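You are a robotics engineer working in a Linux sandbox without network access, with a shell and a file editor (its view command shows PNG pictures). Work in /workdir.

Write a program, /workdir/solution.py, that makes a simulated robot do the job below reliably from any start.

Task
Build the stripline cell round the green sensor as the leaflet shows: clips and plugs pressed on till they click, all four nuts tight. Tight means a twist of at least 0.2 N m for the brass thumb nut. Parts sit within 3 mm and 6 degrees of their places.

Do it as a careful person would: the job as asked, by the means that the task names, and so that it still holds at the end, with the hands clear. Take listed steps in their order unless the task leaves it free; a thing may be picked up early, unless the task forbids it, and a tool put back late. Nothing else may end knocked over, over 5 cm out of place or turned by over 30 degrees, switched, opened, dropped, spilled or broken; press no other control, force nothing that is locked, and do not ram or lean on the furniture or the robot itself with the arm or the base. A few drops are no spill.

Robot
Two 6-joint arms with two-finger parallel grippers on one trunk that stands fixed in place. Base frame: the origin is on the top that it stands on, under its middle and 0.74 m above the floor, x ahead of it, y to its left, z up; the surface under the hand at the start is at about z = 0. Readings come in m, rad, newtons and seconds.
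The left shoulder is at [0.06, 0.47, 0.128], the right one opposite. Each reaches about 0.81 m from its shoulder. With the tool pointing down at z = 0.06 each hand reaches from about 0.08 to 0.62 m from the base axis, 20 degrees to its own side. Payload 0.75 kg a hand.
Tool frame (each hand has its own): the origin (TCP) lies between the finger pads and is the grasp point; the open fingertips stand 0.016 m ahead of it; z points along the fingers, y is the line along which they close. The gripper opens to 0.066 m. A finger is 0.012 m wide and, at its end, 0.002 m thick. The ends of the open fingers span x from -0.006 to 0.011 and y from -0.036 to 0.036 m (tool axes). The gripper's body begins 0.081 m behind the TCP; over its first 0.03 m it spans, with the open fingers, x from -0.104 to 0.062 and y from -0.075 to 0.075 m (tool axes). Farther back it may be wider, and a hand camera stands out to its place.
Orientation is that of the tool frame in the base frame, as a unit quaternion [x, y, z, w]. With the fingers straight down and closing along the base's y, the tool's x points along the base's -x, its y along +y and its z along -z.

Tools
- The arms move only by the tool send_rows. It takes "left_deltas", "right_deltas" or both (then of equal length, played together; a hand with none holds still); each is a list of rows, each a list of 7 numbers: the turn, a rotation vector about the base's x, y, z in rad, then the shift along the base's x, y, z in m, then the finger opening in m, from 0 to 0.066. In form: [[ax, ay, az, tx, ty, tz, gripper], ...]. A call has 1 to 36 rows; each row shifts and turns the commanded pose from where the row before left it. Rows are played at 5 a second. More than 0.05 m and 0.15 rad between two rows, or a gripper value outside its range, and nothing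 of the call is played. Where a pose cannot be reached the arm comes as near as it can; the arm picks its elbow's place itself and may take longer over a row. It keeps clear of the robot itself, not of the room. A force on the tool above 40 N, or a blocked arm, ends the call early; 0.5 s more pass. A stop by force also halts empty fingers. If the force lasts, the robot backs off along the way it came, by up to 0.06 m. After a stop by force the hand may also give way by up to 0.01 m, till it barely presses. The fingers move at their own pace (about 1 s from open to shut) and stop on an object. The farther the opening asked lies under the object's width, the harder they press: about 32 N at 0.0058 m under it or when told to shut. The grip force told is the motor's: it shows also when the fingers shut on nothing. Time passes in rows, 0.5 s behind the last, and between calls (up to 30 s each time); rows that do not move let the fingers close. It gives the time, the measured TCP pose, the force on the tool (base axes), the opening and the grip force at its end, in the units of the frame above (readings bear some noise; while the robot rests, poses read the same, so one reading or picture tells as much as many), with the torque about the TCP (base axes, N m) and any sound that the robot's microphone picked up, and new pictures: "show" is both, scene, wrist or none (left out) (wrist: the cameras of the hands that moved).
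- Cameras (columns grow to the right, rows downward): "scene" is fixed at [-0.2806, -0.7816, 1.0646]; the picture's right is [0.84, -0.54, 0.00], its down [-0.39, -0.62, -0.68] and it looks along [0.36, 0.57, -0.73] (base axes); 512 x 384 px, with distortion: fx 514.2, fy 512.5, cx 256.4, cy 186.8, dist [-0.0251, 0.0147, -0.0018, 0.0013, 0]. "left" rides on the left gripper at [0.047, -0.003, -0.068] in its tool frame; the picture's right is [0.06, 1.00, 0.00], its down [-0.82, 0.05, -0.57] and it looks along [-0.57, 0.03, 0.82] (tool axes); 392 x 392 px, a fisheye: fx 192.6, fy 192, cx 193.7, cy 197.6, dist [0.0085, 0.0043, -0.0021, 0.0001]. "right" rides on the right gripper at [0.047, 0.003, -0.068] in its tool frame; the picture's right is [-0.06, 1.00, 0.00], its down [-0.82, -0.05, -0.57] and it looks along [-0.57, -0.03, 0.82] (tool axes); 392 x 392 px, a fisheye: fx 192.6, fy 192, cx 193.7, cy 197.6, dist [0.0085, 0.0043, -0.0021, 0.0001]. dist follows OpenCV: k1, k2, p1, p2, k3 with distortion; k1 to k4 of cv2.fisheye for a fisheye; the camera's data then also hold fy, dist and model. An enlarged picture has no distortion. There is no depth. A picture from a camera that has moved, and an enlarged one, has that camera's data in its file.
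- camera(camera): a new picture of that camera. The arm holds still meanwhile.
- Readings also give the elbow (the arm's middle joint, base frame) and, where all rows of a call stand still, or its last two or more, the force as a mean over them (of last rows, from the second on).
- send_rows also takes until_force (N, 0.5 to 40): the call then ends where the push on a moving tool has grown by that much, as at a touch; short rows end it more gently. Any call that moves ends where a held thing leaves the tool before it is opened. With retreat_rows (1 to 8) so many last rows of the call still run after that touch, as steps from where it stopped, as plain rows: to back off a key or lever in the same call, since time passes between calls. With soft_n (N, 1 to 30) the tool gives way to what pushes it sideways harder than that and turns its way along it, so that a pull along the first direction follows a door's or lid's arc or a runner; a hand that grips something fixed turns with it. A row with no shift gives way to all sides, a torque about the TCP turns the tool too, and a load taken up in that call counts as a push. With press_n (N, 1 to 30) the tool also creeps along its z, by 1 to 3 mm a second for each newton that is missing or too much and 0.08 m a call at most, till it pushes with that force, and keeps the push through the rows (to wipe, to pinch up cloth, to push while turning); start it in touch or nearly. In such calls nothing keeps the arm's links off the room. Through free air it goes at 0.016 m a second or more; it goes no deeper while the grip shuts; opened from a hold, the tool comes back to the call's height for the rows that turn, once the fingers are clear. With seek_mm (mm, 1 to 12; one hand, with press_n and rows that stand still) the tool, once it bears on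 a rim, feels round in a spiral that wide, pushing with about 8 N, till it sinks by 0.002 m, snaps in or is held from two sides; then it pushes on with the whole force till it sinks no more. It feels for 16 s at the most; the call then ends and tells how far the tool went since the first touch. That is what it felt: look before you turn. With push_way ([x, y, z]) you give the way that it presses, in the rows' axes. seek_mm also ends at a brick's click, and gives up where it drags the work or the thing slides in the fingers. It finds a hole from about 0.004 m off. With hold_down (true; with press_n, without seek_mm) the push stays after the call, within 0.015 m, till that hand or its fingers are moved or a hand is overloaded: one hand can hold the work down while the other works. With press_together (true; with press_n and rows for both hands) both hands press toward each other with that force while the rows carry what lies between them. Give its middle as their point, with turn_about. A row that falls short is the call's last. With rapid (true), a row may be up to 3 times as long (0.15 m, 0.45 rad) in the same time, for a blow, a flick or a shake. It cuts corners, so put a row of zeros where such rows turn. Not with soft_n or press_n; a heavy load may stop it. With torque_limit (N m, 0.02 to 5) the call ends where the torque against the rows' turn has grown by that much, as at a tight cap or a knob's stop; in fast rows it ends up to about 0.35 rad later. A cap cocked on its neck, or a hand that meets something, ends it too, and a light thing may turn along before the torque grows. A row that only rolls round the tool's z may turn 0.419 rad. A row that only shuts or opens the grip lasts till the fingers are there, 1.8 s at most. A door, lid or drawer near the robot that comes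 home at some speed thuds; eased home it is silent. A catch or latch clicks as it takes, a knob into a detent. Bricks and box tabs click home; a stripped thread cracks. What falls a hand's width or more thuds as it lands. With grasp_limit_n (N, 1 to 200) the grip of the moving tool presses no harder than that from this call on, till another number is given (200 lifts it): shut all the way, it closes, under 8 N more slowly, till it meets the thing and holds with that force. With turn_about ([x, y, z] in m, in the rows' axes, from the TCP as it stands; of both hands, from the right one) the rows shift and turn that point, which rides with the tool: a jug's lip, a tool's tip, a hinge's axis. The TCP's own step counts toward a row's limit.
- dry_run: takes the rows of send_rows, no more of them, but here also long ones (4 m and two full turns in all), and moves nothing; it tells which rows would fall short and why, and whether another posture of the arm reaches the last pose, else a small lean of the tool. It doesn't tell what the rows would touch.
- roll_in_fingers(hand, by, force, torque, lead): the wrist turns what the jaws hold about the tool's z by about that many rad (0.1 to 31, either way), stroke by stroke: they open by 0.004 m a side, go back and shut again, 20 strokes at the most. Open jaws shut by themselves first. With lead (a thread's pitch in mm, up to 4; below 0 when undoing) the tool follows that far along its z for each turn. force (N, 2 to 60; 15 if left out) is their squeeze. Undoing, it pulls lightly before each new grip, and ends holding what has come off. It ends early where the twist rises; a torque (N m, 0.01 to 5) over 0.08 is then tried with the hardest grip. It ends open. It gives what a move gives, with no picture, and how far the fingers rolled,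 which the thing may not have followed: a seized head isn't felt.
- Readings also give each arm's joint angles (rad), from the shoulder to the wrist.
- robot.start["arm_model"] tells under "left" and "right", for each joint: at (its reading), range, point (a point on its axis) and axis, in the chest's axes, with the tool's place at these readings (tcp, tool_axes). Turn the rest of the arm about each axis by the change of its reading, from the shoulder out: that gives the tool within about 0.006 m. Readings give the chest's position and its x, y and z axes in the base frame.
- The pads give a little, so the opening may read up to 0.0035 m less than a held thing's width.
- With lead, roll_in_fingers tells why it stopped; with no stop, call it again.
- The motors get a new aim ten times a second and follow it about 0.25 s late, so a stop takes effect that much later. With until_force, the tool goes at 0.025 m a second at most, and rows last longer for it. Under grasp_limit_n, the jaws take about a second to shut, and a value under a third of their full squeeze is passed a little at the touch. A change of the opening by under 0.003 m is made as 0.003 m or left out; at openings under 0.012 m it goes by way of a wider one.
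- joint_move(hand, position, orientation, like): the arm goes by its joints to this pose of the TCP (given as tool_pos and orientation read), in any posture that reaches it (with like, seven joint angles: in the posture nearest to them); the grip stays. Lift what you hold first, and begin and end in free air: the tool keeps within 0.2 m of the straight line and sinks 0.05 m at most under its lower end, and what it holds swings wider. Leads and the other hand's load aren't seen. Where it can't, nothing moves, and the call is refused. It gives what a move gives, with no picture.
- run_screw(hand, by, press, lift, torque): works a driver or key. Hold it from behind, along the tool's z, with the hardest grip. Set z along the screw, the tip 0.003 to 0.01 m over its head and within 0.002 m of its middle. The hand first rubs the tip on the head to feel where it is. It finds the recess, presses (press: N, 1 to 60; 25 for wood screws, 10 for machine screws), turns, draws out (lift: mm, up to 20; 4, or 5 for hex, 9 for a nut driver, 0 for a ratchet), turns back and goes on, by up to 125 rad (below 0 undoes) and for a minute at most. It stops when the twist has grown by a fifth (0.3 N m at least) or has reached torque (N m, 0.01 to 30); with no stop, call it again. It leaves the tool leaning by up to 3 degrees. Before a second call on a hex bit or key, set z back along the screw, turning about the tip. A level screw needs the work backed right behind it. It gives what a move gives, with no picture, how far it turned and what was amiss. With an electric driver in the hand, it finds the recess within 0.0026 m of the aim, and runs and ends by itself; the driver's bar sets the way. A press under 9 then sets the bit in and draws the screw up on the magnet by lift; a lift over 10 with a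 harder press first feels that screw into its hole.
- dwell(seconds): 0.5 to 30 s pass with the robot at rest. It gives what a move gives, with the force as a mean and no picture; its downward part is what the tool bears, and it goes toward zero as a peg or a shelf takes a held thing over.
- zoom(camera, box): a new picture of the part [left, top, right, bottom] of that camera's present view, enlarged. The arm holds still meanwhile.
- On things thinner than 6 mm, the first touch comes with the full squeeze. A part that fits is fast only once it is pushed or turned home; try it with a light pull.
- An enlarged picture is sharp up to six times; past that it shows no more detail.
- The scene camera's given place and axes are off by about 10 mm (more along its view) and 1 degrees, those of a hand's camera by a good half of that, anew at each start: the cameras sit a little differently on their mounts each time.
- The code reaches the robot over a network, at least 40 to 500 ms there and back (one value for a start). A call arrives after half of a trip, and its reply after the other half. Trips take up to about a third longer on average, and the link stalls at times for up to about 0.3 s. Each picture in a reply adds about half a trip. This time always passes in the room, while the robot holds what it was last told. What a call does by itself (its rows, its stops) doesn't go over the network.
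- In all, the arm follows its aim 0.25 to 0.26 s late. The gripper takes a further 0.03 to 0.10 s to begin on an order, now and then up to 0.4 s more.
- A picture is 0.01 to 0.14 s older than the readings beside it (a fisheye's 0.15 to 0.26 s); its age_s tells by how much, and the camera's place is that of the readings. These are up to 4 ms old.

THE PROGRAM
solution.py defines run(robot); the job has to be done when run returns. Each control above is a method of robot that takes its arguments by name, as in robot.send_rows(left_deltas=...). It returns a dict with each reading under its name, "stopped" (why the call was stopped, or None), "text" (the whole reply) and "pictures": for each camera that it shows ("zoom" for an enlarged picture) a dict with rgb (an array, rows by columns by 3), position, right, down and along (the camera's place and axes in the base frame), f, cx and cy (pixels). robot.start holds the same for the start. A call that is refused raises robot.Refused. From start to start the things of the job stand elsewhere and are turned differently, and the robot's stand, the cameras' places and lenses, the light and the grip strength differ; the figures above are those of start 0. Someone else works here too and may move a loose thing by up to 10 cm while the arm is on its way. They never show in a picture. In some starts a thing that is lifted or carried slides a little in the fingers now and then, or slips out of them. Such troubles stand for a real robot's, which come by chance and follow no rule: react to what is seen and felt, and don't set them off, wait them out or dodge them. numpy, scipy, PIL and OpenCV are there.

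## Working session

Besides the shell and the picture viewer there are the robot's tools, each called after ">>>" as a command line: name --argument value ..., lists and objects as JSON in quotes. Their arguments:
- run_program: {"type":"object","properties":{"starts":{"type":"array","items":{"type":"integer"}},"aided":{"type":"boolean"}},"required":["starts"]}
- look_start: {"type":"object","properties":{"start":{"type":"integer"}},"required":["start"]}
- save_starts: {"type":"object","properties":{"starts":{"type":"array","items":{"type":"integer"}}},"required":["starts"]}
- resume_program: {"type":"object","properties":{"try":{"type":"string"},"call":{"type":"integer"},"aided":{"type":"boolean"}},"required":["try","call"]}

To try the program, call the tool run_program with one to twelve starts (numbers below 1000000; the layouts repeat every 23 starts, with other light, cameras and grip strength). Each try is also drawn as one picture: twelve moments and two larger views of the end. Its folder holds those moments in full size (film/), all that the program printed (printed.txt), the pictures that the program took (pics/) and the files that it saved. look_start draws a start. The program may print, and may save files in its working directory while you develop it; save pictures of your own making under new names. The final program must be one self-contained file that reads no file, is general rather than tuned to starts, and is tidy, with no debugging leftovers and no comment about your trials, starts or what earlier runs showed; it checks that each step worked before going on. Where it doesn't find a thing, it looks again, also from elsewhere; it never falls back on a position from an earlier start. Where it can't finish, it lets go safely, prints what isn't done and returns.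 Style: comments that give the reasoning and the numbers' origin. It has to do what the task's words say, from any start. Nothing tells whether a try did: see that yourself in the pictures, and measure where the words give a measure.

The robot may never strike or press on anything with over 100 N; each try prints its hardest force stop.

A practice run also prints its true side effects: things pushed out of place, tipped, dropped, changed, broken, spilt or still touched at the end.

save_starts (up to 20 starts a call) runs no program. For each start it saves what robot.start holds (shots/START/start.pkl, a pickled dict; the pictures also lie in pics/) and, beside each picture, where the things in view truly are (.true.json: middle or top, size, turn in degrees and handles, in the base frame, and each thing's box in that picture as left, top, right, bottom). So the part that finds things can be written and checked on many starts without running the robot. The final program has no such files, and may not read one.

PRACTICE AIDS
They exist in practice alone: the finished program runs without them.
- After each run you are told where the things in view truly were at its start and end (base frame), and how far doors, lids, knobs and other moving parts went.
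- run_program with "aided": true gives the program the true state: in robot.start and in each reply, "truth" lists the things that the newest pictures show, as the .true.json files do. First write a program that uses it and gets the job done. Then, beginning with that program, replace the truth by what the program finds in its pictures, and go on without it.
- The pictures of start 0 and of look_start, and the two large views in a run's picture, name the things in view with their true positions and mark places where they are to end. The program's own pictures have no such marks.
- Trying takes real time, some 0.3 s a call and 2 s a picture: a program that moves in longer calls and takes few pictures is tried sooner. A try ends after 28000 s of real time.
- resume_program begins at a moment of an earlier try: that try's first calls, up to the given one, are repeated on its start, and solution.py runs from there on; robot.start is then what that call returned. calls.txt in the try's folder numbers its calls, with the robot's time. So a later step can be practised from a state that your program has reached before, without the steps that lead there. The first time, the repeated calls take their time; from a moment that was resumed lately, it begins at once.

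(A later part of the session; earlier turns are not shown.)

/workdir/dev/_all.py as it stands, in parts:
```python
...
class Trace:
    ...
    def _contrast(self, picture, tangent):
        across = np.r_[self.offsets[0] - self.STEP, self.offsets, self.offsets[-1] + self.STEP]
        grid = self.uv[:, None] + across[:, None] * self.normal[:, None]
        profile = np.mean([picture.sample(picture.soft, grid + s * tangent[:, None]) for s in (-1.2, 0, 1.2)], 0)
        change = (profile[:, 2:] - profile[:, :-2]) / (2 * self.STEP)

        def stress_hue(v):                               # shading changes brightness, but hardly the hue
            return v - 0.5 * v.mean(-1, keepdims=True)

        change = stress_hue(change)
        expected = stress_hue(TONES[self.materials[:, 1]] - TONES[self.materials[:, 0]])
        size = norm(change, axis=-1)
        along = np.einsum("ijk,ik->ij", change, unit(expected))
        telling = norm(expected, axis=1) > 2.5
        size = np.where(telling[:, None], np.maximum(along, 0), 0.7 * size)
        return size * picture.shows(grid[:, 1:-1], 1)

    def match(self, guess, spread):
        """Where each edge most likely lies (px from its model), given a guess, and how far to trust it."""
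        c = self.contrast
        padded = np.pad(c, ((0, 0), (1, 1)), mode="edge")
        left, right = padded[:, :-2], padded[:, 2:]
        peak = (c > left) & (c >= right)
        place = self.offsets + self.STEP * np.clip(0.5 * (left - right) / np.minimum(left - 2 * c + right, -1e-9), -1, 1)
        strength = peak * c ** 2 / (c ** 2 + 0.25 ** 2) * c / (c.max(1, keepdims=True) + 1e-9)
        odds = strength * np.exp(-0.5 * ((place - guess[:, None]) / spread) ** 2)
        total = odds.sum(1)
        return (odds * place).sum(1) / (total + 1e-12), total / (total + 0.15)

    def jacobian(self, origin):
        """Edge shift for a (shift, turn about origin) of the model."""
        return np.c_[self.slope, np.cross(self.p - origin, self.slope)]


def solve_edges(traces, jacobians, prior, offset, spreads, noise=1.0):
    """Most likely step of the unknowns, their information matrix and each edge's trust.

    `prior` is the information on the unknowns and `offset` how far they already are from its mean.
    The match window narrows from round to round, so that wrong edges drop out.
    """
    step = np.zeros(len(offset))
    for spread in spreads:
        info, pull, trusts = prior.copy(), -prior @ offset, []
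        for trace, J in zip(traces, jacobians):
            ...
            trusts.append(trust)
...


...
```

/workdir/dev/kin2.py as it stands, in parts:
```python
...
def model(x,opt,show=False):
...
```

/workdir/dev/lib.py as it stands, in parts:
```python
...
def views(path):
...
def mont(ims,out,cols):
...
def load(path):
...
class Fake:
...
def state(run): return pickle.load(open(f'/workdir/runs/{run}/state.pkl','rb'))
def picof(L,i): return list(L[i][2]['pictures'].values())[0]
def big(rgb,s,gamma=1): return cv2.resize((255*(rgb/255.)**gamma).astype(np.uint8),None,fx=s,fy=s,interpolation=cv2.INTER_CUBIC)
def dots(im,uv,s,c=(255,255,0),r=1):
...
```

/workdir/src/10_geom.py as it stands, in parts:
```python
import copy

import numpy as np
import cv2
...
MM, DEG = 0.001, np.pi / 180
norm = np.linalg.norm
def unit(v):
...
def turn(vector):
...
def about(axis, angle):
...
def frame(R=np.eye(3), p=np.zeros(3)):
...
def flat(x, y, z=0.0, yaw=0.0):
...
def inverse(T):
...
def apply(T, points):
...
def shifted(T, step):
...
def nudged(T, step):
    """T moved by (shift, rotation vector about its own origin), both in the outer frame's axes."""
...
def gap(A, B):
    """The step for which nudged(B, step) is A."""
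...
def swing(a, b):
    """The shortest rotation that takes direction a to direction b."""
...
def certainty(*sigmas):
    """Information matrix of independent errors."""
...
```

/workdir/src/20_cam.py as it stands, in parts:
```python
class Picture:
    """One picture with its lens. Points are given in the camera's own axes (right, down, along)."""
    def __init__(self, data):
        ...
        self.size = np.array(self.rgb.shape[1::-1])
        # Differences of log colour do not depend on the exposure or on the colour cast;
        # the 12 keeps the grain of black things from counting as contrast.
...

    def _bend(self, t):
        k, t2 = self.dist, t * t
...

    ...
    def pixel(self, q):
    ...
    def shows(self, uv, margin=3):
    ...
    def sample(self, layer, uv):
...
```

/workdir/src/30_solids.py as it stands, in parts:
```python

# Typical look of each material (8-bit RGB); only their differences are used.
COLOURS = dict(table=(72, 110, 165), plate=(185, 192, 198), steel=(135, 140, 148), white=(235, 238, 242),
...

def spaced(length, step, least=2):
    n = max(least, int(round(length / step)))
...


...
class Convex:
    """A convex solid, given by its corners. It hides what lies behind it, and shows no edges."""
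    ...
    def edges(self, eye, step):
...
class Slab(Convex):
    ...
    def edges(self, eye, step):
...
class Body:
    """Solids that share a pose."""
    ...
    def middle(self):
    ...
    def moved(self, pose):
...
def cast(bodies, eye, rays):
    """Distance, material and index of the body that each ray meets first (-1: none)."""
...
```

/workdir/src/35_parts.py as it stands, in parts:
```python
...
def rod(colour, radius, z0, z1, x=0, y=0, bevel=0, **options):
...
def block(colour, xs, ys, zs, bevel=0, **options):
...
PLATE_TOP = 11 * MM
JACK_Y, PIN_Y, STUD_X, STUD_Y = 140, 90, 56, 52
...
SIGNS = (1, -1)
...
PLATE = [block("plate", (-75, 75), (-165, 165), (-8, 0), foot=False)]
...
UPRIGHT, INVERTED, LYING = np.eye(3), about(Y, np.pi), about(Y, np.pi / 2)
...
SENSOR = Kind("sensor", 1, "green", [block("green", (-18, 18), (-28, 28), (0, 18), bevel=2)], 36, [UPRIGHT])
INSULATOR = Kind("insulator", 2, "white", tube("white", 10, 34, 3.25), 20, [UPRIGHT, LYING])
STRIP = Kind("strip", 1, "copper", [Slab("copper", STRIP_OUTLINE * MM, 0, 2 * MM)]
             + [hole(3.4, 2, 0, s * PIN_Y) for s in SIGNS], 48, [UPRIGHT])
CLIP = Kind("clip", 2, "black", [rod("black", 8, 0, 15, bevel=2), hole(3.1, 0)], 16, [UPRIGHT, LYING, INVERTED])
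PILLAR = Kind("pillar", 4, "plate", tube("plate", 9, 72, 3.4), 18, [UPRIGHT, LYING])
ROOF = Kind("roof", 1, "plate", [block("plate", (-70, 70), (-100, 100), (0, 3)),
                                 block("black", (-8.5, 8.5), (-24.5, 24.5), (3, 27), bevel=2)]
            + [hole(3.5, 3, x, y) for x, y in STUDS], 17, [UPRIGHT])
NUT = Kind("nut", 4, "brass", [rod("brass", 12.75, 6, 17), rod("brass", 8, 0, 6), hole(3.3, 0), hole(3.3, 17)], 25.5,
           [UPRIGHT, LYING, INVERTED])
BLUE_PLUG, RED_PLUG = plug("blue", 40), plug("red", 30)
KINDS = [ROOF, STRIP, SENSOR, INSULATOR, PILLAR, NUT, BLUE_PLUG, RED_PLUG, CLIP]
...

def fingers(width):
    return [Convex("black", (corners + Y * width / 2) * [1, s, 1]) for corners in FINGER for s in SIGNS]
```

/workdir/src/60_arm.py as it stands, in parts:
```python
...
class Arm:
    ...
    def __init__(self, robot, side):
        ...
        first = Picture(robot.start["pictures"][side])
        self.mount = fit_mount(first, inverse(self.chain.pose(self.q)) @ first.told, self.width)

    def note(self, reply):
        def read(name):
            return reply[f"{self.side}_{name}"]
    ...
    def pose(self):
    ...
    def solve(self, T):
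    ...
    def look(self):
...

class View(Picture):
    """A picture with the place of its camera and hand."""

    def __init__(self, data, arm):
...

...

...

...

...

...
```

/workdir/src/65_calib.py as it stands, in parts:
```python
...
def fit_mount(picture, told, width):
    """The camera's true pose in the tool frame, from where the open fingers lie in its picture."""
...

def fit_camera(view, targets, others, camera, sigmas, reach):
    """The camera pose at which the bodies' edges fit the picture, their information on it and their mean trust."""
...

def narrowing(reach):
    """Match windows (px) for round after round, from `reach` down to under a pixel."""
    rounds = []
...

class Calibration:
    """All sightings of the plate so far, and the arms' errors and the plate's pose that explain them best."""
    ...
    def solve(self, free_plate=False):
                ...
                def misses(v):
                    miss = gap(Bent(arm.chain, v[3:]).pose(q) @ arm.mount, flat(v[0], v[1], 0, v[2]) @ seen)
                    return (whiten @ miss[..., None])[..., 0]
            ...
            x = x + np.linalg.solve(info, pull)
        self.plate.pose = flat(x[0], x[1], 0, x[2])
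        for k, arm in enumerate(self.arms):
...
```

View /workdir/tmp/a.png

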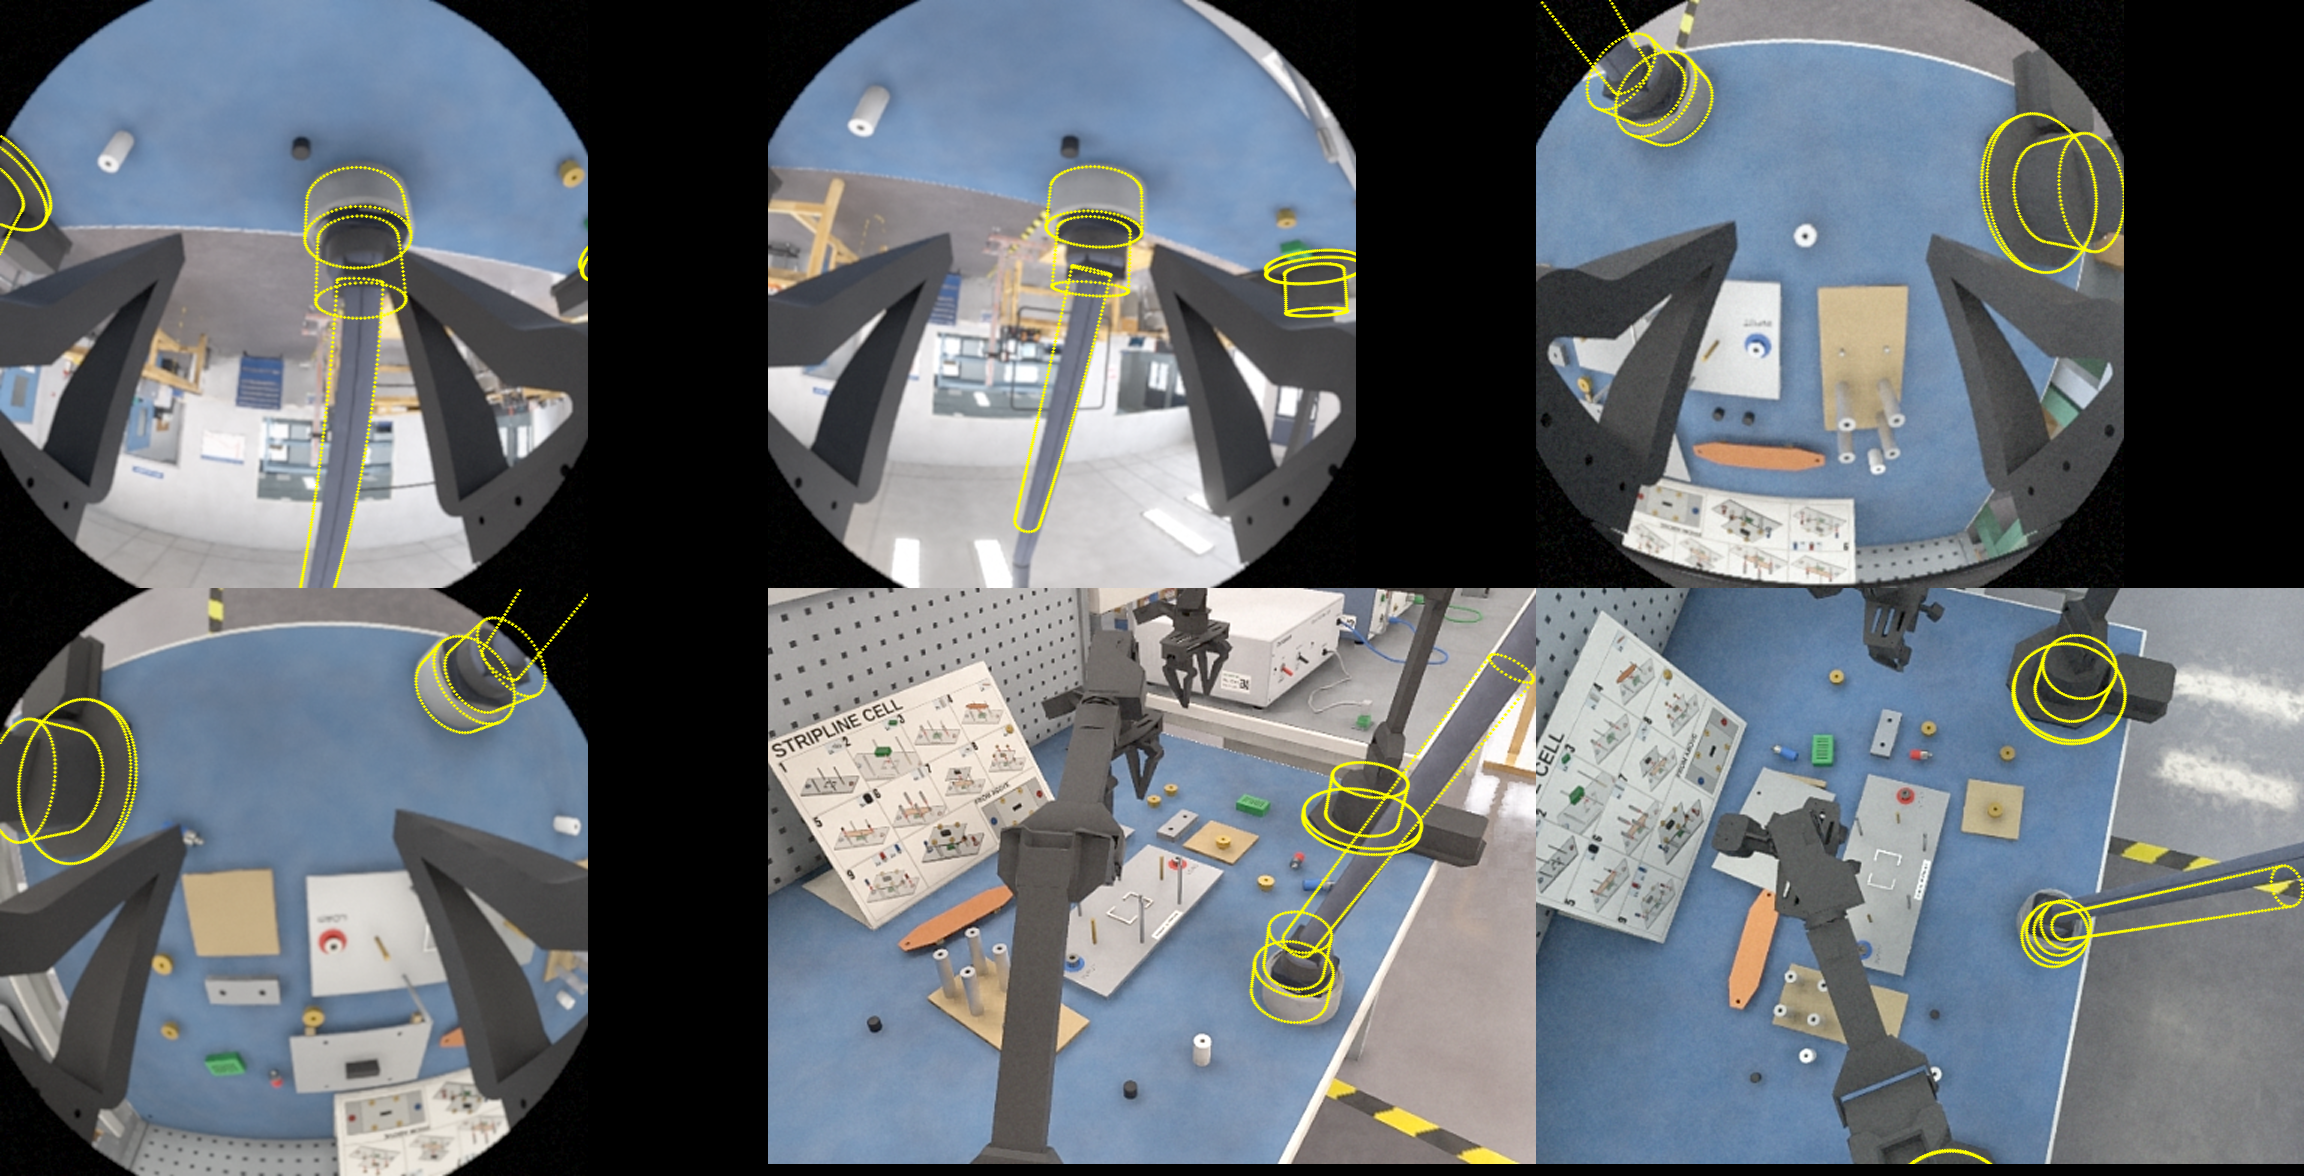

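```bash
cd /workdir; python - <<'E'
s=open('src/20_cam.py').read()
a=s.index('        # Differences of log colour'); b=s.index('    def _bend')
s=s[:a]+'''        smooth = cv2.GaussianBlur(self.rgb.astype(np.float32), (0, 0), 0.7)
        self.soft = np.sqrt(smooth + 4)                  # the root evens out the grain of dark and bright things
        # Red and blue against green, and green itself. In logarithms, exposure and colour cast only shift these;
        # the 12 keeps the grain of black things from counting as colour.
        self.hue = np.log(smooth + 12) @ np.float32([[1, 0, 0], [-1, -1, 1], [0, 1, 0]])

    @property
    def grid(self):
        return np.indices(self.size[::-1])[::-1].transpose(1, 2, 0)

'''+s[b:]
open('src/20_cam.py','w').write(s)

s=open('src/30_solids.py').read()
a=s.index('# Typical look'); b=s.index('def spaced')
s=s[:a]+'''# Each material's typical look (8-bit RGB), then the mean and spread of its hue less that of the blue bench top.
LOOKS = dict(table=((72, 110, 165), (0.01, -0.01, -0.05), (0.05, 0.05, 0.25)),
             grey=((185, 192, 198), (0.24, -0.24, 0.3), (0.06, 0.07, 0.35)),
             black=((30, 32, 36), (0.18, -0.15, -1.1), (0.09, 0.1, 0.35)),
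             wood=((185, 165, 120), (0.4, -0.56, 0.33), (0.04, 0.05, 0.2)),
             brass=((175, 140, 45), (0.46, -0.92, 0.2), (0.07, 0.14, 0.35)),
             copper=((215, 125, 70), (0.7, -0.68, 0), (0.08, 0.12, 0.3)),
             green=((50, 160, 85), (-0.45, -0.72, 0.25), (0.15, 0.12, 0.35)),
             red=((200, 45, 45), (1.27, -0.35, -0.5), (0.25, 0.1, 0.4)),
             blue=((40, 90, 205), (-0.23, 0.26, -0.05), (0.08, 0.07, 0.35)))
MATERIALS = list(LOOKS)
TONES, HUES, HUE_SPREADS = (np.float32(column) for column in zip(*LOOKS.values()))
TONES = np.sqrt(TONES + 4)
TABLE, GREY, BLACK, WOOD = range(4)


'''+s[b:]
open('src/30_solids.py','w').write(s)

s=open('src/35_parts.py').read()
for c in('"plate"','"steel"','"white"'): s=s.replace(c,'"grey"')
s=s.replace('''def fingers(width):
    return [Convex("black", (corners + Y * width / 2) * [1, s, 1]) for corners in FINGER for s in SIGNS]
''','''@functools.lru_cache(None)
def fingers(width):
    """Both fingers at this opening (mm), 0.7 mm thicker all round: no edge that near to them can be trusted."""
    skin = 0.7 * MM * np.vstack([np.eye(3), -np.eye(3)])
    return [Convex("black", ((corners[:, None] + skin).reshape(-1, 3) + Y * width * MM / 2) * [1, s, 1])
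            for corners in FINGER for s in SIGNS]


# The robot's own fixed parts: the camera mast, whose pole leans back, and the arms' feet.
STAND = [Body([rod("grey", 50, 0, 48), rod("black", 38, 48, 105)], frame()),
         Body([rod("black", 23, z, z + 25) for z in range(0, 400, 25)], frame(about(Y, -20 * DEG), [0, 0, 0.09]))]
STAND += [Body([rod("black", 105, 0, 15), rod("black", 68, 15, 170), block("black", (-200, 0), (-50, 50), (0, 70))],
               flat(0.06, s * 0.47)) for s in SIGNS]

# The leaflet is an A3 sheet that leans back on a wedge; the bench's back wall stands just behind it.
LEAFLET = [block("grey", (0, 292), (-210, 210), (-2, 0))]
LEAFLET_LEAN = frame(about(Y, -62.5 * DEG))
''')
open('src/35_parts.py','w').write(s)
g=open('src/10_geom.py').read()
g=g.replace('import copy\n','import copy\nimport functools\n',1); open('src/10_geom.py','w').write(g)
E
cat > src/38_view.py <<'E'


class View(Picture):
    """A picture from a hand's camera, with the place of that camera and of the fingers."""

    def __init__(self, data, arm):
        super().__init__(data)
        self.q, self.tool, self.mount, self.table_hue = arm.q, arm.pose, arm.mount, arm.table_hue
        self.fingers = fingers(round(2 * arm.width / MM) / 2)

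    @property
    def camera(self):
        return self.tool @ self.mount

    @property
    def eye(self):
        return self.camera[:3, 3]

    @property
    def hand(self):
        return Body(self.fingers, self.tool)

    @functools.cached_property
    def odds(self):
        """How likely each pixel is to show each material."""
        off = np.stack([np.square((self.hue - self.table_hue - mean) / spread).sum(-1)
                        for mean, spread in zip(HUES, HUE_SPREADS)], -1)
        fit = (1 + off / 8) ** -5                        # long tails, for highlights and shadows
        return fit / fit.sum(-1, keepdims=True)

    def project(self, points):
        return self.pixel(apply(inverse(self.camera), points))

    def sight(self, uv):
        return self.ray(uv) @ self.camera[:3, :3].T

    def on_level(self, uv, z):
        rays = self.sight(uv)
        return self.eye + rays * ((z - self.eye[2]) / np.minimum(rays[..., 2:], -1e-3))

    def scale(self, point):
        """Pixels for each metre at this point."""
        return self.f[0] / max(norm(point - self.eye), 0.05)

    def covered(self, bodies, grow=0):
        """The pixels that these bodies or the fingers take up, or that lie outside the lens's circle."""
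        coarse = self.grid[::2, ::2] + 0.5
        mask = (cast(bodies + [self.hand], self.eye, self.sight(coarse))[2] >= 0) | ~self.shows(coarse, 0)
        mask = cv2.resize(mask.astype(np.uint8), self.size.tolist(), interpolation=cv2.INTER_NEAREST)
        return cv2.dilate(mask, np.ones((2 * grow + 1,) * 2)) > 0

    def at(self, layer, uv):
        """The layer's values at the nearest pixels."""
        u, v = np.moveaxis(np.clip(np.rint(uv), 0, self.size - 1).astype(int), -1, 0)
        return layer[v, u]

    def clear_of(self, bodies, points):
        """Which of the points are in the picture, with neither these bodies nor the fingers before them."""
        ahead = points - self.eye
        unhidden = cast(bodies + [self.hand], self.eye, unit(ahead))[0] > norm(ahead, axis=-1) - 0.3 * MM
        return unhidden & self.shows(self.project(points))
E
cat > src/40_fit.py <<'E'


# ---------------------------------------------------------------------------------------------
# Fitting models to the edges in pictures

class Outline:
    """Where the targets' visible edges should lie in a view, and the materials to both sides of each."""

    def __init__(self, view, targets, others=None, pitch=4.0):
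        eye = view.eye
        rows = [body.edges(eye, pitch / view.scale(body.middle)) for body in targets]
        p, t, out, sharp = (np.concatenate(column) for column in zip(*rows))
        uv = view.project(p)
        tangent = view.project(p + 1e-4 * t) - uv
        keep = norm(tangent, axis=1) * norm(p - eye, axis=1) > 0.15e-4 * view.f[0]      # not seen end on
        tangent = unit(tangent)
        normal = np.c_[-tangent[:, 1], tangent[:, 0]]
        # One ray tells whether the edge is hidden, and one to each side what it should look like.
        sight = sharp + 2e-4 * out - eye
        rays = np.stack([unit(sight)] + [view.sight(view.project(sharp) + s * normal) for s in (-1.5, 1.5)])
        depth, material, _ = cast(targets, eye, rays)
        keep &= depth[0] > norm(sight, axis=1) - 3e-4
        self.whole = int(keep.sum())
        if others is not None:
            far, behind, _ = cast(others + [view.hand], eye, rays)
            keep &= view.shows(uv) & (far > norm(sight, axis=1) - 3e-4).all(0)
            material = np.where(far < depth, behind, material)
        self.p, self.uv, self.tangent, self.normal = p[keep], uv[keep], tangent[keep], normal[keep]
        self.materials = material[1:, keep].T
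        self.count = int(keep.sum())


class Trace(Outline):
    """An outline with the picture's contrast across each of its edges."""
    STEP = 0.5                                           # px between the samples of a profile

    def __init__(self, view, targets, others, reach, pitch=4.0):
        super().__init__(view, targets, others, pitch)
        self.offsets = np.arange(-reach, reach + 1e-6, self.STEP)
        # How many pixels an edge moves across itself for each metre that its point moves.
        self.slope = np.stack([np.sum((view.project(self.p + 1e-5 * d) - self.uv) * self.normal, 1)
                               for d in (X, Y, Z)], 1) / 1e-5
        self.contrast = self._contrast(view) if self.count else np.zeros((0, len(self.offsets)))

    def _contrast(self, view):
        across = np.r_[self.offsets[0] - self.STEP, self.offsets, self.offsets[-1] + self.STEP]
        grid = self.uv[:, None] + across[:, None] * self.normal[:, None]
        profile = np.mean([view.sample(view.soft, grid + s * self.tangent[:, None]) for s in (-1.2, 0, 1.2)], 0)
        change = (profile[:, 2:] - profile[:, :-2]) / (2 * self.STEP)

        def stress_hue(v):                               # shading changes brightness, but hardly the hue
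            return v - 0.5 * v.mean(-1, keepdims=True)

        change = stress_hue(change)
        expected = stress_hue(TONES[self.materials[:, 1]] - TONES[self.materials[:, 0]])
        along = np.einsum("ijk,ik->ij", change, unit(expected))
        telling = norm(expected, axis=1) > 2.5
        size = np.where(telling[:, None], np.maximum(along, 0), 0.7 * norm(change, axis=-1))
        return size * view.shows(grid[:, 1:-1], 1)

    def match(self, guess, spread):
        """Where each edge most likely lies (px from its model), given a guess, and how far to trust it."""
        c = self.contrast
        padded = np.pad(c, ((0, 0), (1, 1)), mode="edge")
        left, right = padded[:, :-2], padded[:, 2:]
        peak = (c > left) & (c >= right)
        place = self.offsets + self.STEP * np.clip(0.5 * (left - right) / np.minimum(left - 2 * c + right, -1e-9), -1, 1)
        strength = peak * c ** 2 / (c ** 2 + 0.25 ** 2) * c / (c.max(1, keepdims=True) + 1e-9)
        odds = strength * np.exp(-0.5 * ((place - guess[:, None]) / spread) ** 2)
        total = odds.sum(1)
        return (odds * place).sum(1) / (total + 1e-12), total / (total + 0.15)

    def jacobian(self, origin):
        """Edge shift for a (shift, turn about origin) of the model."""
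        return np.c_[self.slope, np.cross(self.p - origin, self.slope)]


def solve_edges(traces, jacobians, prior, offset, spreads):
    """Most likely step of the unknowns, their information matrix and each edge's trust.

    `prior` is the information on the unknowns and `offset` how far they already are from its mean.
    The match window narrows from round to round, so that wrong edges drop out.
    """
    step = np.zeros(len(offset))
    for spread in spreads:
        info, pull, trusts = prior.copy(), -prior @ offset, []
        for trace, J in zip(traces, jacobians):
            place, trust = trace.match(J @ step, spread)
            weight = trust / max(1.0, spread) ** 2
            info = info + J.T @ (J * weight[:, None])
            pull = pull + J.T @ (weight * place)
            trusts.append(trust)
        step = np.linalg.solve(info, pull)
    return step, info, np.concatenate(trusts)


def narrowing(reach):
    """Match windows (px) for round after round, from `reach` down to under a pixel."""
    rounds = []
    while reach > 1.2:
        rounds.append(reach * np.array([1, 0.8, 0.65, 0.55, 0.5]))
        reach /= 2
    return rounds + [np.array([1.2, 1, 0.8, 0.8])]


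def fit_body(views, body, others, prior, reach, mean=None):
    """The body where its edges fit the views, the information on its middle's pose, and the edges' mean trust.

    `prior` is the information on the pose `mean` beforehand, and `reach` (m) how far off an edge may be.
    """
    to_middle = frame(p=body.own_middle)
    mean = (body.pose if mean is None else mean) @ to_middle
    scales = np.array([view.scale(body.middle) for view in views])
    for spreads in narrowing(reach * scales.max()):
        traces = [Trace(view, [body], others, 2 * spreads[0] * scale / scales.max() + 1, max(4, spreads[0]))
                  for view, scale in zip(views, scales)]
        step, info, trust = solve_edges(traces, [trace.jacobian(body.middle) for trace in traces], prior,
                                        gap(body.pose @ to_middle, mean), spreads)
        body = body.moved(nudged(body.pose @ to_middle, step) @ inverse(to_middle))
    return body, info, trust.sum() / (len(trust) + 5)


def colour_match(view, body, others):
    """How well the picture has the body's colours where it should show, and what share of it does show."""
    corners = view.project(body.corners)
    uv = np.stack(np.meshgrid(*np.linspace(corners.min(0), corners.max(0), 24).T), -1).reshape(-1, 2)
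    rays = view.sight(uv)
    depth, material, which = cast([body], view.eye, rays)
    shown = (depth < cast(others + [view.hand], view.eye, rays)[0]) & view.shows(uv)
    if not shown.any():
        return 0.0, 0.0
    return view.at(view.odds, uv[shown])[np.arange(shown.sum()), material[shown]].mean(), shown.sum() / (which == 0).sum()


def slide(view, body, shifts, margin, unknown):
    """How well the body's outline fits when moved by each of the shifts (px).

    `margin` px inside of it the picture must have the body's colour, and as far outside of it another one.
    """
    outline = Outline(view, [body], pitch=max(2 * margin, 3))
    rim = (outline.materials == TABLE).sum(1) == 1
    inward = outline.normal[rim] * np.where(outline.materials[rim, 0] == TABLE, margin, -margin)[:, None]
    inner, outer = (outline.uv[rim] + s * inward + shifts[:, None] for s in SIGNS)
    own = view.at(view.odds, inner)[:, np.arange(rim.sum()), outline.materials[rim].max(1)]
    contrast = np.square(view.at(view.soft, inner) - view.at(view.soft, outer)).sum(-1)
    blind = view.at(unknown, inner) | view.at(unknown, outer) | ~view.shows(inner, 0)
    return np.where(blind, 0.3, own * contrast / (contrast + 1)).mean(1)
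E
python - <<'E'
s=open('/workdir/src/60_arm.py').read()
s=s[:s.index('\n\nclass View(Picture)')]
s=s.replace('''        self.mount = fit_mount(first, inverse(self.chain.pose(self.q)) @ first.told, self.width)
''','''        self.mount = fit_mount(first, inverse(self.chain.pose(self.q)) @ first.told, self.width)
        hue = first.hue[first.shows(first.grid)]         # most of what is both blue and lit is the bench top
        self.table_hue = np.median(hue[(hue[:, 1] - hue[:, 0] > 0.25) & (hue[:, 2] > 3.9)], 0)
''')
open('/workdir/src/60_arm.py','w').write(s)
s=open('/workdir/src/65_calib.py').read()
a=s.index('def fit_camera'); b=s.index('class Calibration')
s=s[:a]+'''def fit_camera(views, targets, others, sigmas, reach):
    """Move views taken from one place to where the targets' edges fit; gives the information on it and their trust."""
    prior, guess = certainty([sigmas[0]] * 3, [sigmas[1]] * 3), views[0].camera
    finest = max(view.f[0] for view in views)
    for spreads in narrowing(reach):
        traces = [Trace(view, targets, others, 2 * spreads[0] * view.f[0] / finest + 1) for view in views]
        step, info, trust = solve_edges(traces, [-trace.jacobian(views[0].eye) for trace in traces], prior,
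                                        gap(views[0].camera, guess), spreads)
        for view in views:
            view.tool = nudged(view.camera, step) @ inverse(view.mount)
    return info - prior, trust.sum() / (len(trust) + 10)


def rings(view, colour):
    """Pixels of what may be the ring round a jack: spots of its colour with grey plate on all sides."""
    seen = ~view.covered([])
    count, labels, stats, _ = cv2.connectedComponentsWithStats(np.uint8(seen & (view.odds[..., MATERIALS.index(colour)] > 0.5)))
    spots = []
    for i in np.flatnonzero((stats[:, cv2.CC_STAT_AREA] > 20) & (stats[:, cv2.CC_STAT_AREA] < 3000)):
        blob = np.uint8(labels == i)
        around = seen & (cv2.dilate(blob, np.ones((9, 9))) > cv2.dilate(blob, np.ones((5, 5))))
        if around.any() and view.odds[around, GREY].mean() > 0.5:
            spots.append(stats[i, :2] + (stats[i, 2:4] - 1) / 2)
    return spots


def sight_plate(view, plate):
    """The camera's pose as seen from the plate, with its information; None unless the plate fits well."""
    tools = [view.tool]
    for pair in itertools.product(rings(view, "red"), rings(view, "blue")):
        # The rings' known distance gives the camera's height, and their places its shift and turn.
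        red, blue = view.on_level(np.array(pair), PLATE_TOP)
        scale = 2 * JACK_Y * MM / norm(blue - red)
        if 0.8 < scale < 1.25:
            seen = frame(about(Z, np.arctan2(red[0] - blue[0], blue[1] - red[1])),
                         view.eye + scale * ((red + blue) / 2 - view.eye))
            tools.append(plate.pose @ inverse(seen) @ view.tool)
    best, best_trust = None, 0.55
    for tool in tools[::-1]:
        trial = copy.copy(view)
        trial.tool = tool
        info, trust = fit_camera([trial], [plate], [], (0.02, 0.1), 8)
        if trust > best_trust:
            best, best_trust = (trial.camera, info), trust
        if trust > 0.68:
            break
    return best


'''+s[b:]
s=s.replace('flat(v[0], v[1], 0, v[2])','flat(v[0], v[1], PLATE_TOP, v[2])').replace('flat(x[0], x[1], 0, x[2])','flat(x[0], x[1], PLATE_TOP, x[2])')
open('/workdir/src/65_calib.py','w').write(s)
g=open('/workdir/src/10_geom.py').read()
g=g.replace('import functools\n','import functools\nimport itertools\n',1); open('/workdir/src/10_geom.py','w').write(g)
E
cat > src/70_find.py <<'E'


# ---------------------------------------------------------------------------------------------
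# Finding the parts

class Part(Body):
    def __init__(self, kind, pose):
        super().__init__(kind.solids, pose)
        self.kind, self.trust = kind, 0.0

    @property
    def bottom(self):
        return self.corners[:, 2].min()

    @property
    def rest(self):
        """The nearest of the ways in which it can lie."""
        return min(self.kind.rests, key=lambda R: abs(R[2, 2] - self.pose[2, 2]))

    def levelled(self):
        """The same, turned about its middle to lie just as it would on a level top."""
        R = swing(self.pose[:3, :3] @ self.rest[2], Z) @ self.pose[:3, :3]
        if self.kind.round and self.rest is LYING:
            R = about(Z, np.arctan2(self.pose[1, 2], self.pose[0, 2])) @ LYING
        elif self.kind.round:
            R = self.rest
        return self.moved(frame(R, self.middle - R @ self.own_middle))

    def set_on(self, point):
        """The same, with its middle over this point and its bottom at that height."""
        return self.moved(shifted(self.pose, np.r_[point[:2] - self.middle[:2], point[2] - self.bottom]))


def postures(kind):
    """The part in each way that it can lie, turned in steps of 15 degrees where that changes its look."""
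    for rest in kind.rests:
        period = 15 if kind.round and rest is not LYING else 360 if INVERTED is kind.rests[-1] else 180
        for yaw in range(0, period, 15):
            yield Part(kind, frame(about(Z, yaw * DEG) @ rest))


def guesses(view, kind, where, unknown, supports):
    """Places in the mask `where` at which the picture has this kind's outline and colours: (score, part), best first."""
    window = max(3, int(0.5 * kind.width * view.f[0] / view.eye[2]))
    seeds = view.grid[where & (cv2.blur(view.odds[..., kind.colour] * ~unknown, (window, window)) > 0.4)]
    size = 12 * int(view.f[0] / 96)                      # within a tile of 7 degrees, a part looks much the same
    tiles, found = seeds // size, []
    for tile in np.unique(tiles, axis=0):
        pixels = seeds[(tiles == tile).all(1)]
        centre = pixels.mean(0)
        ray = view.sight(centre)
        depth = cast(supports, view.eye, ray[None])[0][0]
        level = view.eye[2] + depth * ray[2] if np.isfinite(depth) else 4 * MM          # between bench and tray
        for part in postures(kind):
            height = level + part.middle[2] - part.bottom
            part = part.set_on(np.r_[view.on_level(centre, height)[:2], level])
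            margin = max(1.5, 0.18 * np.ptp(part.own_corners[:, 0]) * view.scale(part.middle))
            tried = pixels[(pixels % max(1, int(margin / 2)) == 0).all(1)]
            if len(tried):
                scores = slide(view, part, tried - centre, margin, unknown)
                spot = view.on_level(tried[scores.argmax()], height)
                found.append((scores.max(), part.set_on(np.r_[spot[:2], level])))
    return sorted(found, key=lambda guess: -guess[0])


def settle(views, part, others, reach):
    """The resting part where it fits the views best; its `trust` tells how well edges and colours agree."""
    tilt = 1.5 * DEG if part.kind.round else 4 * DEG     # the large parts may lie half on something
    prior = certainty([max(reach, 3 * MM)] * 2, 4 * MM, tilt, tilt, 15 * DEG)
    part, _, trust = fit_body(views, part, others, prior, reach, part.levelled().pose)
    colour, part.shown = colour_match(views[-1], part, others)
    part.trust = trust * colour
    return part


def identify(view, guess, others, supports):
    """From an enlarged view: the part that the guess points to, in the way of lying that fits best."""
    kind = guess.kind
    near = norm(view.grid - view.project(guess.middle), axis=-1) < 0.6 * guess.radius * view.scale(guess.middle)
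    found = guesses(view, kind, near, view.covered([body for body in others if body not in supports]), supports)
    fits = []
    for score, part in found:
        fresh = all(part.pose[:3, 2] @ other.pose[:3, 2] < 0.8 for other in fits)
        if fresh and score > max(0.35, 0.75 * found[0][0]) and len(fits) < 5:
            fits.append(settle([view], part, others, 0.12 * np.ptp(part.own_corners[:, 0])))
    return max(fits, key=lambda part: part.trust + 0.02 * (part.rest is UPRIGHT), default=None)
E
cd dev; cat >> lib.py <<'E'
class Shot(View):
    def __init__(s,data,tool,mount,width,table_hue):
        Picture.__init__(s,data); s.tool=tool; s.mount=mount; s.table_hue=table_hue; s.fingers=fingers(round(2*width/MM)/2)
def outline(v,bodies,im,s,c=(255,255,0),others=None):
    for b in bodies: dots(im,Outline(v,[b],others,pitch=3).uv,s,c,0.8)
    return im
NAMES={'green sensor':SENSOR,'white insulator':INSULATOR,'copper strip':STRIP,'contact clip':CLIP,'pillar':PILLAR,'cell roof':ROOF,'brass thumb nut':NUT,'blue attenuator':BLUE_PLUG,'red load':RED_PLUG}
def truth(s):
    import json; T={}
    for f in glob.glob(f'/workdir/shots/{s}/pics/*.true.json'):
        for t in json.load(open(f))['things']: T[(t['name'],tuple(t['centre']))]=t
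    return list(T.values())
E
cat > t8.py <<'E'
from lib import *
import time
ims=[]
for run in sys.argv[1:]:
    L=load(run); S=state(run); arms={h:Arm(Fake(L[0][2]),h) for h in('left','right')}; T=truth(run.split('start')[1])
    plate=Body(PLATE,shifted(S['plate'],Z*PLATE_TOP))
    for side,i,cam,tool,w in S['extra']:
        v=Shot(picof(L,i),shifted(tool,Z*0.003),S['mount'][side],w,arms[side].table_hue); t=time.time()
        leaflet=Body(LEAFLET,flat(plate.at[0]+0.31,plate.at[1])@LEAFLET_LEAN)
        unknown=v.covered([plate,leaflet]+STAND,1); spot=v.on_level(v.grid,0.01)
        where=~unknown&(norm(spot-v.eye,axis=-1)<0.45)&(np.abs(spot[...,1])<0.52)&(spot[...,0]>-0.15)&(spot[...,0]<plate.at[0]+0.45)
        im=big(v.rgb,1.7); out=[]
        for kind in KINDS:
            kept=[]
            for sc,p in guesses(v,kind,where,unknown,[]):
                if sc<0.45: break
                if all(norm(p.middle[:2]-o.middle[:2])>0.7*o.radius for o in kept):
                    kept.append(p); d=min([norm(p.middle[:2]-t_['centre'][:2]) for t_ in T if NAMES[t_['name']] is kind]+[1])
                    out.append(f"{kind.name[:4]}{sc:.2f}"+('' if d<0.012 else '!')); 
                    if d<0.012 or kind is RED_PLUG: outline(v,[p],im,1.7)
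            good=[p for p in kept if min([norm(p.middle[:2]-t_['centre'][:2]) for t_ in T if NAMES[t_['name']] is kind]+[1])<0.012]
            unknown=v.covered([plate,leaflet]+STAND+good,1)|unknown; where&=~unknown
        print(run,side,round(time.time()-t,1),' '.join(out)); ims.append(im)
mont(ims[:6],'../tmp/a.png',3)
E
python t8.py 010_start2 010_start0 010_start6 010_start13
```

```text
010_start2 left 3.7 roof0.76! roof0.59! roof0.51! stri0.94 insu0.98 insu0.96! insu0.93! insu0.81! insu0.76! insu0.75! insu0.74! insu0.73! insu0.72! insu0.72! insu0.69! insu0.69! insu0.68! insu0.67! insu0.66! insu0.65! insu0.62! insu0.62! insu0.60! insu0.58! insu0.57! insu0.57! insu0.55! insu0.51! insu0.50! insu0.50! insu0.49! insu0.49! insu0.49! insu0.47! insu0.46! insu0.45! pill0.95 pill0.83 pill0.72! pill0.71 pill0.67! pill0.67! pill0.67! pill0.64! pill0.63! pill0.63! pill0.59 pill0.58! pill0.57! pill0.57! pill0.53! pill0.52! pill0.50! clip0.91 clip0.87 clip0.66! clip0.55! clip0.50! clip0.49! clip0.45!
010_start2 left 2.4 roof0.45! stri0.69 stri0.52! insu0.97 insu0.96 insu0.94! insu0.92! insu0.86! insu0.82! insu0.69 insu0.66! insu0.56! insu0.56! insu0.55! insu0.54! insu0.51! insu0.50! insu0.48! insu0.48! pill0.77 pill0.76 pill0.67 pill0.67 pill0.52! pill0.45!
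010_start2 left 4.1 roof0.60! roof0.59! roof0.54! stri0.80 insu0.99 insu0.82! insu0.82! insu0.80! insu0.80! insu0.74! insu0.74! insu0.69! insu0.69! insu0.67! insu0.64! insu0.64! insu0.63! insu0.57! insu0.57! insu0.56! insu0.56! insu0.55! insu0.54! insu0.53! insu0.53! insu0.52! insu0.52! insu0.52! insu0.50! insu0.50! insu0.48! insu0.47! insu0.47! insu0.46! insu0.46! pill0.85 pill0.78! pill0.75 pill0.67 pill0.67! pill0.59! pill0.53! pill0.52! pill0.50! pill0.49! pill0.49! pill0.48! pill0.48! pill0.48! pill0.46! pill0.45! nut0.47! clip0.87 clip0.62! clip0.59
010_start2 right 4.9 roof0.88! roof0.59! roof0.54! roof0.51! stri0.71 sens0.91 insu0.81! insu0.79! insu0.74! insu0.74! insu0.66! insu0.65! insu0.64! insu0.63! insu0.62! insu0.61! insu0.61! insu0.60! insu0.57! insu0.57! insu0.57! insu0.55! insu0.54! insu0.54! insu0.52! insu0.51! insu0.50! insu0.50! insu0.50! insu0.48! insu0.48! insu0.47! insu0.46! insu0.46! insu0.46! pill0.74! pill0.69! pill0.69! pill0.67! pill0.63! pill0.63! pill0.61! pill0.57! pill0.55! pill0.55! pill0.53! pill0.53! pill0.50! pill0.50! pill0.49! pill0.48! pill0.48! pill0.48! pill0.46! pill0.46! pill0.45! nut0.97 nut0.96 nut0.51 nut0.46 red 0.79! clip0.57! clip0.55!
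010_start2 right 4.2 roof0.67! roof0.57! roof0.51! roof0.48! sens0.93! sens0.45! insu0.84! insu0.83! insu0.72! insu0.71! insu0.70! insu0.69! insu0.64! insu0.59! insu0.56! insu0.55! insu0.55! insu0.54! insu0.53! insu0.53! insu0.53! insu0.51! insu0.51! insu0.51! insu0.49! insu0.49! insu0.48! insu0.48! insu0.47! insu0.46! insu0.46! insu0.45! pill0.74! pill0.69! pill0.69! pill0.66! pill0.62! pill0.56! pill0.56! pill0.53! pill0.52! pill0.52! pill0.50! pill0.49! pill0.49! pill0.49! pill0.47! pill0.47! pill0.45! pill0.45! nut0.97 nut0.97 nut0.90 nut0.54! blue0.72 red 0.60! clip0.78 clip0.61! clip0.58! clip0.52!
010_start2 right 4.3 roof0.65! roof0.61! roof0.60! roof0.51! insu0.78! insu0.77! insu0.72! insu0.66! insu0.65! insu0.65! insu0.62! insu0.58! insu0.58! insu0.57! insu0.56! insu0.56! insu0.54! insu0.53! insu0.53! insu0.53! insu0.52! insu0.52! insu0.51! insu0.51! insu0.51! insu0.51! insu0.50! insu0.50! insu0.50! insu0.49! insu0.48! insu0.48! insu0.48! insu0.47! insu0.46! insu0.46! insu0.45! pill0.74! pill0.62! pill0.55! pill0.53! pill0.53! pill0.53! pill0.52! pill0.52! pill0.52! pill0.51! pill0.48! pill0.47! pill0.47! pill0.47! pill0.47! pill0.46! pill0.46! pill0.46! pill0.46! pill0.45! nut0.95 nut0.93 nut0.84! nut0.81 nut0.59!
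010_start0 left 2.4 roof0.69 stri0.75 stri0.50! insu0.73! insu0.60! insu0.57! pill0.62! pill0.59! pill0.52! clip0.86 clip0.55
010_start0 left 3.0 roof0.77! roof0.51! stri0.69 insu0.96 insu0.94! insu0.94! insu0.87! insu0.85! insu0.70! insu0.65! insu0.65! insu0.64! insu0.62! insu0.62! insu0.60! insu0.59! insu0.57! insu0.52! insu0.51! insu0.48! insu0.45! pill0.86 pill0.81 pill0.78 pill0.76 pill0.57! pill0.57! pill0.57! pill0.53! pill0.52! pill0.52! pill0.50! pill0.48! clip0.75 clip0.75! clip0.58 clip0.46!
010_start0 left 2.9 roof0.48! stri0.74 insu0.97 insu0.94 insu0.84! insu0.80! insu0.78! insu0.78! insu0.74! insu0.71! insu0.69! insu0.69! insu0.65! insu0.62! insu0.60! insu0.60! insu0.55! insu0.54! insu0.50! pill0.63 pill0.63 pill0.61 pill0.52 pill0.48! pill0.46! nut0.90 clip0.87 clip0.76 clip0.49! clip0.46! clip0.46!
010_start0 right 4.1 roof0.65! roof0.52! roof0.48! roof0.45! insu0.83! insu0.82! insu0.79! insu0.72! insu0.70! insu0.67! insu0.63! insu0.61! insu0.60! insu0.57! insu0.56! insu0.56! insu0.56! insu0.54! insu0.53! insu0.51! insu0.50! insu0.49! insu0.49! insu0.47! insu0.46! insu0.46! insu0.45! pill0.85! pill0.77! pill0.63! pill0.62! pill0.60! pill0.59! pill0.54! pill0.49! pill0.47! pill0.46! pill0.45! nut0.95 nut0.49! blue0.71 red 0.50! red 0.48! clip0.78! clip0.73!
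010_start0 right 3.8 roof0.67! roof0.49! roof0.47! sens0.94 insu0.82! insu0.81! insu0.81! insu0.80! insu0.75! insu0.73! insu0.70! insu0.70! insu0.68! insu0.65! insu0.65! insu0.64! insu0.58! insu0.57! insu0.57! insu0.54! insu0.53! insu0.52! insu0.52! insu0.51! insu0.51! insu0.51! insu0.50! insu0.50! insu0.49! insu0.49! insu0.47! insu0.45! pill0.85! pill0.73! pill0.72! pill0.62! pill0.60! pill0.59! pill0.56! pill0.56! pill0.54! pill0.53! pill0.51! pill0.50! pill0.50! pill0.50! pill0.49! pill0.47! pill0.45! nut0.97 blue0.67 blue0.49! red 0.54! clip0.68! clip0.64! clip0.54!
010_start0 right 3.4 roof0.56! roof0.45! insu0.81! insu0.78! insu0.70! insu0.56! insu0.55! insu0.49! insu0.48! insu0.46! pill0.72! pill0.64! pill0.53! pill0.51! pill0.50! pill0.50! nut0.96 nut0.96 nut0.96 nut0.96 nut0.48! blue0.67 red 0.71!
010_start6 left 4.7 roof0.90! roof0.56! roof0.45! insu0.98 insu0.95! insu0.93! insu0.88 insu0.88! insu0.84! insu0.67! insu0.66! insu0.64! insu0.63! insu0.56! insu0.56! insu0.55! insu0.54! insu0.53! insu0.52! insu0.52! insu0.50! insu0.50! insu0.49! insu0.49! insu0.49! insu0.48! insu0.48! insu0.47! insu0.45! pill0.89 pill0.88 pill0.78 pill0.73 pill0.56! pill0.56! pill0.54! pill0.53! pill0.50! pill0.49! pill0.47! pill0.45! clip0.76! clip0.71! clip0.68 clip0.51! clip0.48! clip0.46!
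010_start6 left 3.6 roof0.78! roof0.53! roof0.49! insu0.91! insu0.86! insu0.85! insu0.82! insu0.70! insu0.65! insu0.64! insu0.63! insu0.58! insu0.57! insu0.57! insu0.54! insu0.53! insu0.51! insu0.49! insu0.49! insu0.46! insu0.45! insu0.45! pill0.67! pill0.67 pill0.66! pill0.64! pill0.63! pill0.61! pill0.58! pill0.57! pill0.54! pill0.53! pill0.52! pill0.46! clip0.92 clip0.90 clip0.83! clip0.81! clip0.65! clip0.64! clip0.60! clip0.51! clip0.49! clip0.47!
010_start6 left 4.5 roof0.58! roof0.57! roof0.57! roof0.53! roof0.49! insu0.95 insu0.85! insu0.76! insu0.76! insu0.75! insu0.74! insu0.70! insu0.66! insu0.64! insu0.62! insu0.62! insu0.56! insu0.55! insu0.53! insu0.53! insu0.53! insu0.53! insu0.52! insu0.50! insu0.50! insu0.50! insu0.50! insu0.49! insu0.49! insu0.49! insu0.48! insu0.47! insu0.46! insu0.45! pill0.80! pill0.78 pill0.68! pill0.63! pill0.60 pill0.56! pill0.55! pill0.54! pill0.53! pill0.50! pill0.49! pill0.48! pill0.48! pill0.48! pill0.47! pill0.46! nut0.70! nut0.64! nut0.51! blue0.68 clip0.90 clip0.82! clip0.74 clip0.68! clip0.66! clip0.64! clip0.61! clip0.60! clip0.58! clip0.54!
010_start6 right 2.9 sens0.93 sens0.46! insu0.96 insu0.79! insu0.78! insu0.73! insu0.72! insu0.69! insu0.68! insu0.66! insu0.65! insu0.61! insu0.61! insu0.60! insu0.51! insu0.48! insu0.48! insu0.45! pill0.74! pill0.70! pill0.61! pill0.61! pill0.58! pill0.57! pill0.54! pill0.48! pill0.46! nut0.97 nut0.96 nut0.46 clip0.68! clip0.68! clip0.52! clip0.47! clip0.47!
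010_start6 right 2.3 sens0.92 insu0.86! insu0.81! insu0.58! insu0.53! insu0.46! pill0.75! pill0.67! pill0.55! pill0.52! pill0.48! pill0.46! nut0.95 nut0.94 nut0.93 nut0.83
010_start6 right 4.3 roof0.65! roof0.61! roof0.58! roof0.49! sens0.92 sens0.52! sens0.50! sens0.46! insu0.77! insu0.74! insu0.64! insu0.60! insu0.59! insu0.59! insu0.59! insu0.58! insu0.57! insu0.54! insu0.54! insu0.53! insu0.53! insu0.52! insu0.51! insu0.50! insu0.50! insu0.49! insu0.49! insu0.48! insu0.47! insu0.46! insu0.46! insu0.45! insu0.45! pill0.75! pill0.61! pill0.52! pill0.51! pill0.50! pill0.50! pill0.49! pill0.49! pill0.49! pill0.47! pill0.47! pill0.47! pill0.46! pill0.46! nut0.96! nut0.78 nut0.59! blue0.68 red 0.96! clip0.58!
010_start13 left 3.1 roof0.65! roof0.48! stri0.96! stri0.46! insu0.94! insu0.92 insu0.81! insu0.79! insu0.67! insu0.64! insu0.63! insu0.62! insu0.60! insu0.59! insu0.56! insu0.54! insu0.53! insu0.51! insu0.51! insu0.50! insu0.50! insu0.50! insu0.48! insu0.46! pill0.90! pill0.73 pill0.64 pill0.63! pill0.53! pill0.49! pill0.48! pill0.48! pill0.48! clip0.82! clip0.81! clip0.64! clip0.52! clip0.50! clip0.46!
010_start13 left 2.5 stri0.73! insu0.93 insu0.93! insu0.89! insu0.80! insu0.78! insu0.70! insu0.66! insu0.66! insu0.66! insu0.63! insu0.59! insu0.54! insu0.51! insu0.48! insu0.48! pill0.69! pill0.68! pill0.66! pill0.65! pill0.52! pill0.48! pill0.47! clip0.90 clip0.62! clip0.54!
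010_start13 left 4.4 roof0.57! roof0.56! roof0.51! roof0.49! roof0.47! stri0.93 insu0.98 insu0.73! insu0.72! insu0.71! insu0.71! insu0.70! insu0.68! insu0.68! insu0.67! insu0.65! insu0.60! insu0.56! insu0.54! insu0.54! insu0.53! insu0.53! insu0.53! insu0.52! insu0.52! insu0.51! insu0.51! insu0.51! insu0.51! insu0.50! insu0.49! insu0.47! insu0.46! insu0.46! pill0.71! pill0.69! pill0.67! pill0.63! pill0.62! pill0.56! pill0.54! pill0.51! pill0.48! pill0.48! pill0.46! pill0.46! nut0.65! nut0.61! clip0.92 clip0.87 clip0.53! clip0.49!
010_start13 right 4.9 roof0.85! roof0.64! stri0.80! insu0.82! insu0.81! insu0.73! insu0.69! insu0.67! insu0.66! insu0.65! insu0.64! insu0.64! insu0.59! insu0.58! insu0.57! insu0.56! insu0.56! insu0.56! insu0.56! insu0.56! insu0.55! insu0.54! insu0.54! insu0.52! insu0.52! insu0.51! insu0.50! insu0.50! insu0.49! insu0.48! insu0.47! insu0.45! pill0.75! pill0.73! pill0.68! pill0.67! pill0.64! pill0.61! pill0.58! pill0.57! pill0.54! pill0.54! pill0.53! pill0.52! pill0.52! pill0.51! pill0.50! pill0.49! pill0.49! pill0.49! pill0.48! pill0.48! pill0.46! pill0.45! pill0.45! nut0.97 blue0.62 red 0.90! red 0.67! clip0.72! clip0.62! clip0.48!
010_start13 right 3.4 roof0.61! roof0.48! insu0.80! insu0.76! insu0.75! insu0.69! insu0.65! insu0.65! insu0.63! insu0.61! insu0.60! insu0.60! insu0.56! insu0.55! insu0.52! insu0.49! insu0.46! pill0.68! pill0.67! pill0.64! pill0.58! pill0.57! pill0.56! pill0.56! pill0.55! pill0.53! pill0.50! pill0.49! pill0.49! pill0.46! pill0.46! pill0.46! pill0.45! nut0.97 nut0.96 nut0.96 nut0.53! nut0.49 blue0.57 red 0.87! red 0.56!
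010_start13 right 4.9 roof0.65! roof0.63! roof0.60! roof0.55! roof0.49! sens0.86 sens0.57! insu0.79! insu0.71! insu0.69! insu0.69! insu0.62! insu0.61! insu0.59! insu0.56! insu0.55! insu0.55! insu0.51! insu0.51! insu0.51! insu0.50! insu0.50! insu0.50! insu0.49! insu0.49! insu0.48! insu0.48! insu0.46! insu0.45! insu0.45! insu0.45! pill0.73! pill0.65! pill0.57! pill0.55! pill0.54! pill0.52! pill0.51! pill0.51! pill0.51! pill0.48! pill0.47! pill0.47! pill0.45! pill0.45! nut0.96 nut0.84! nut0.66 nut0.56! clip0.93 clip0.57! clip0.55! clip0.55! clip0.50! clip0.47!
```

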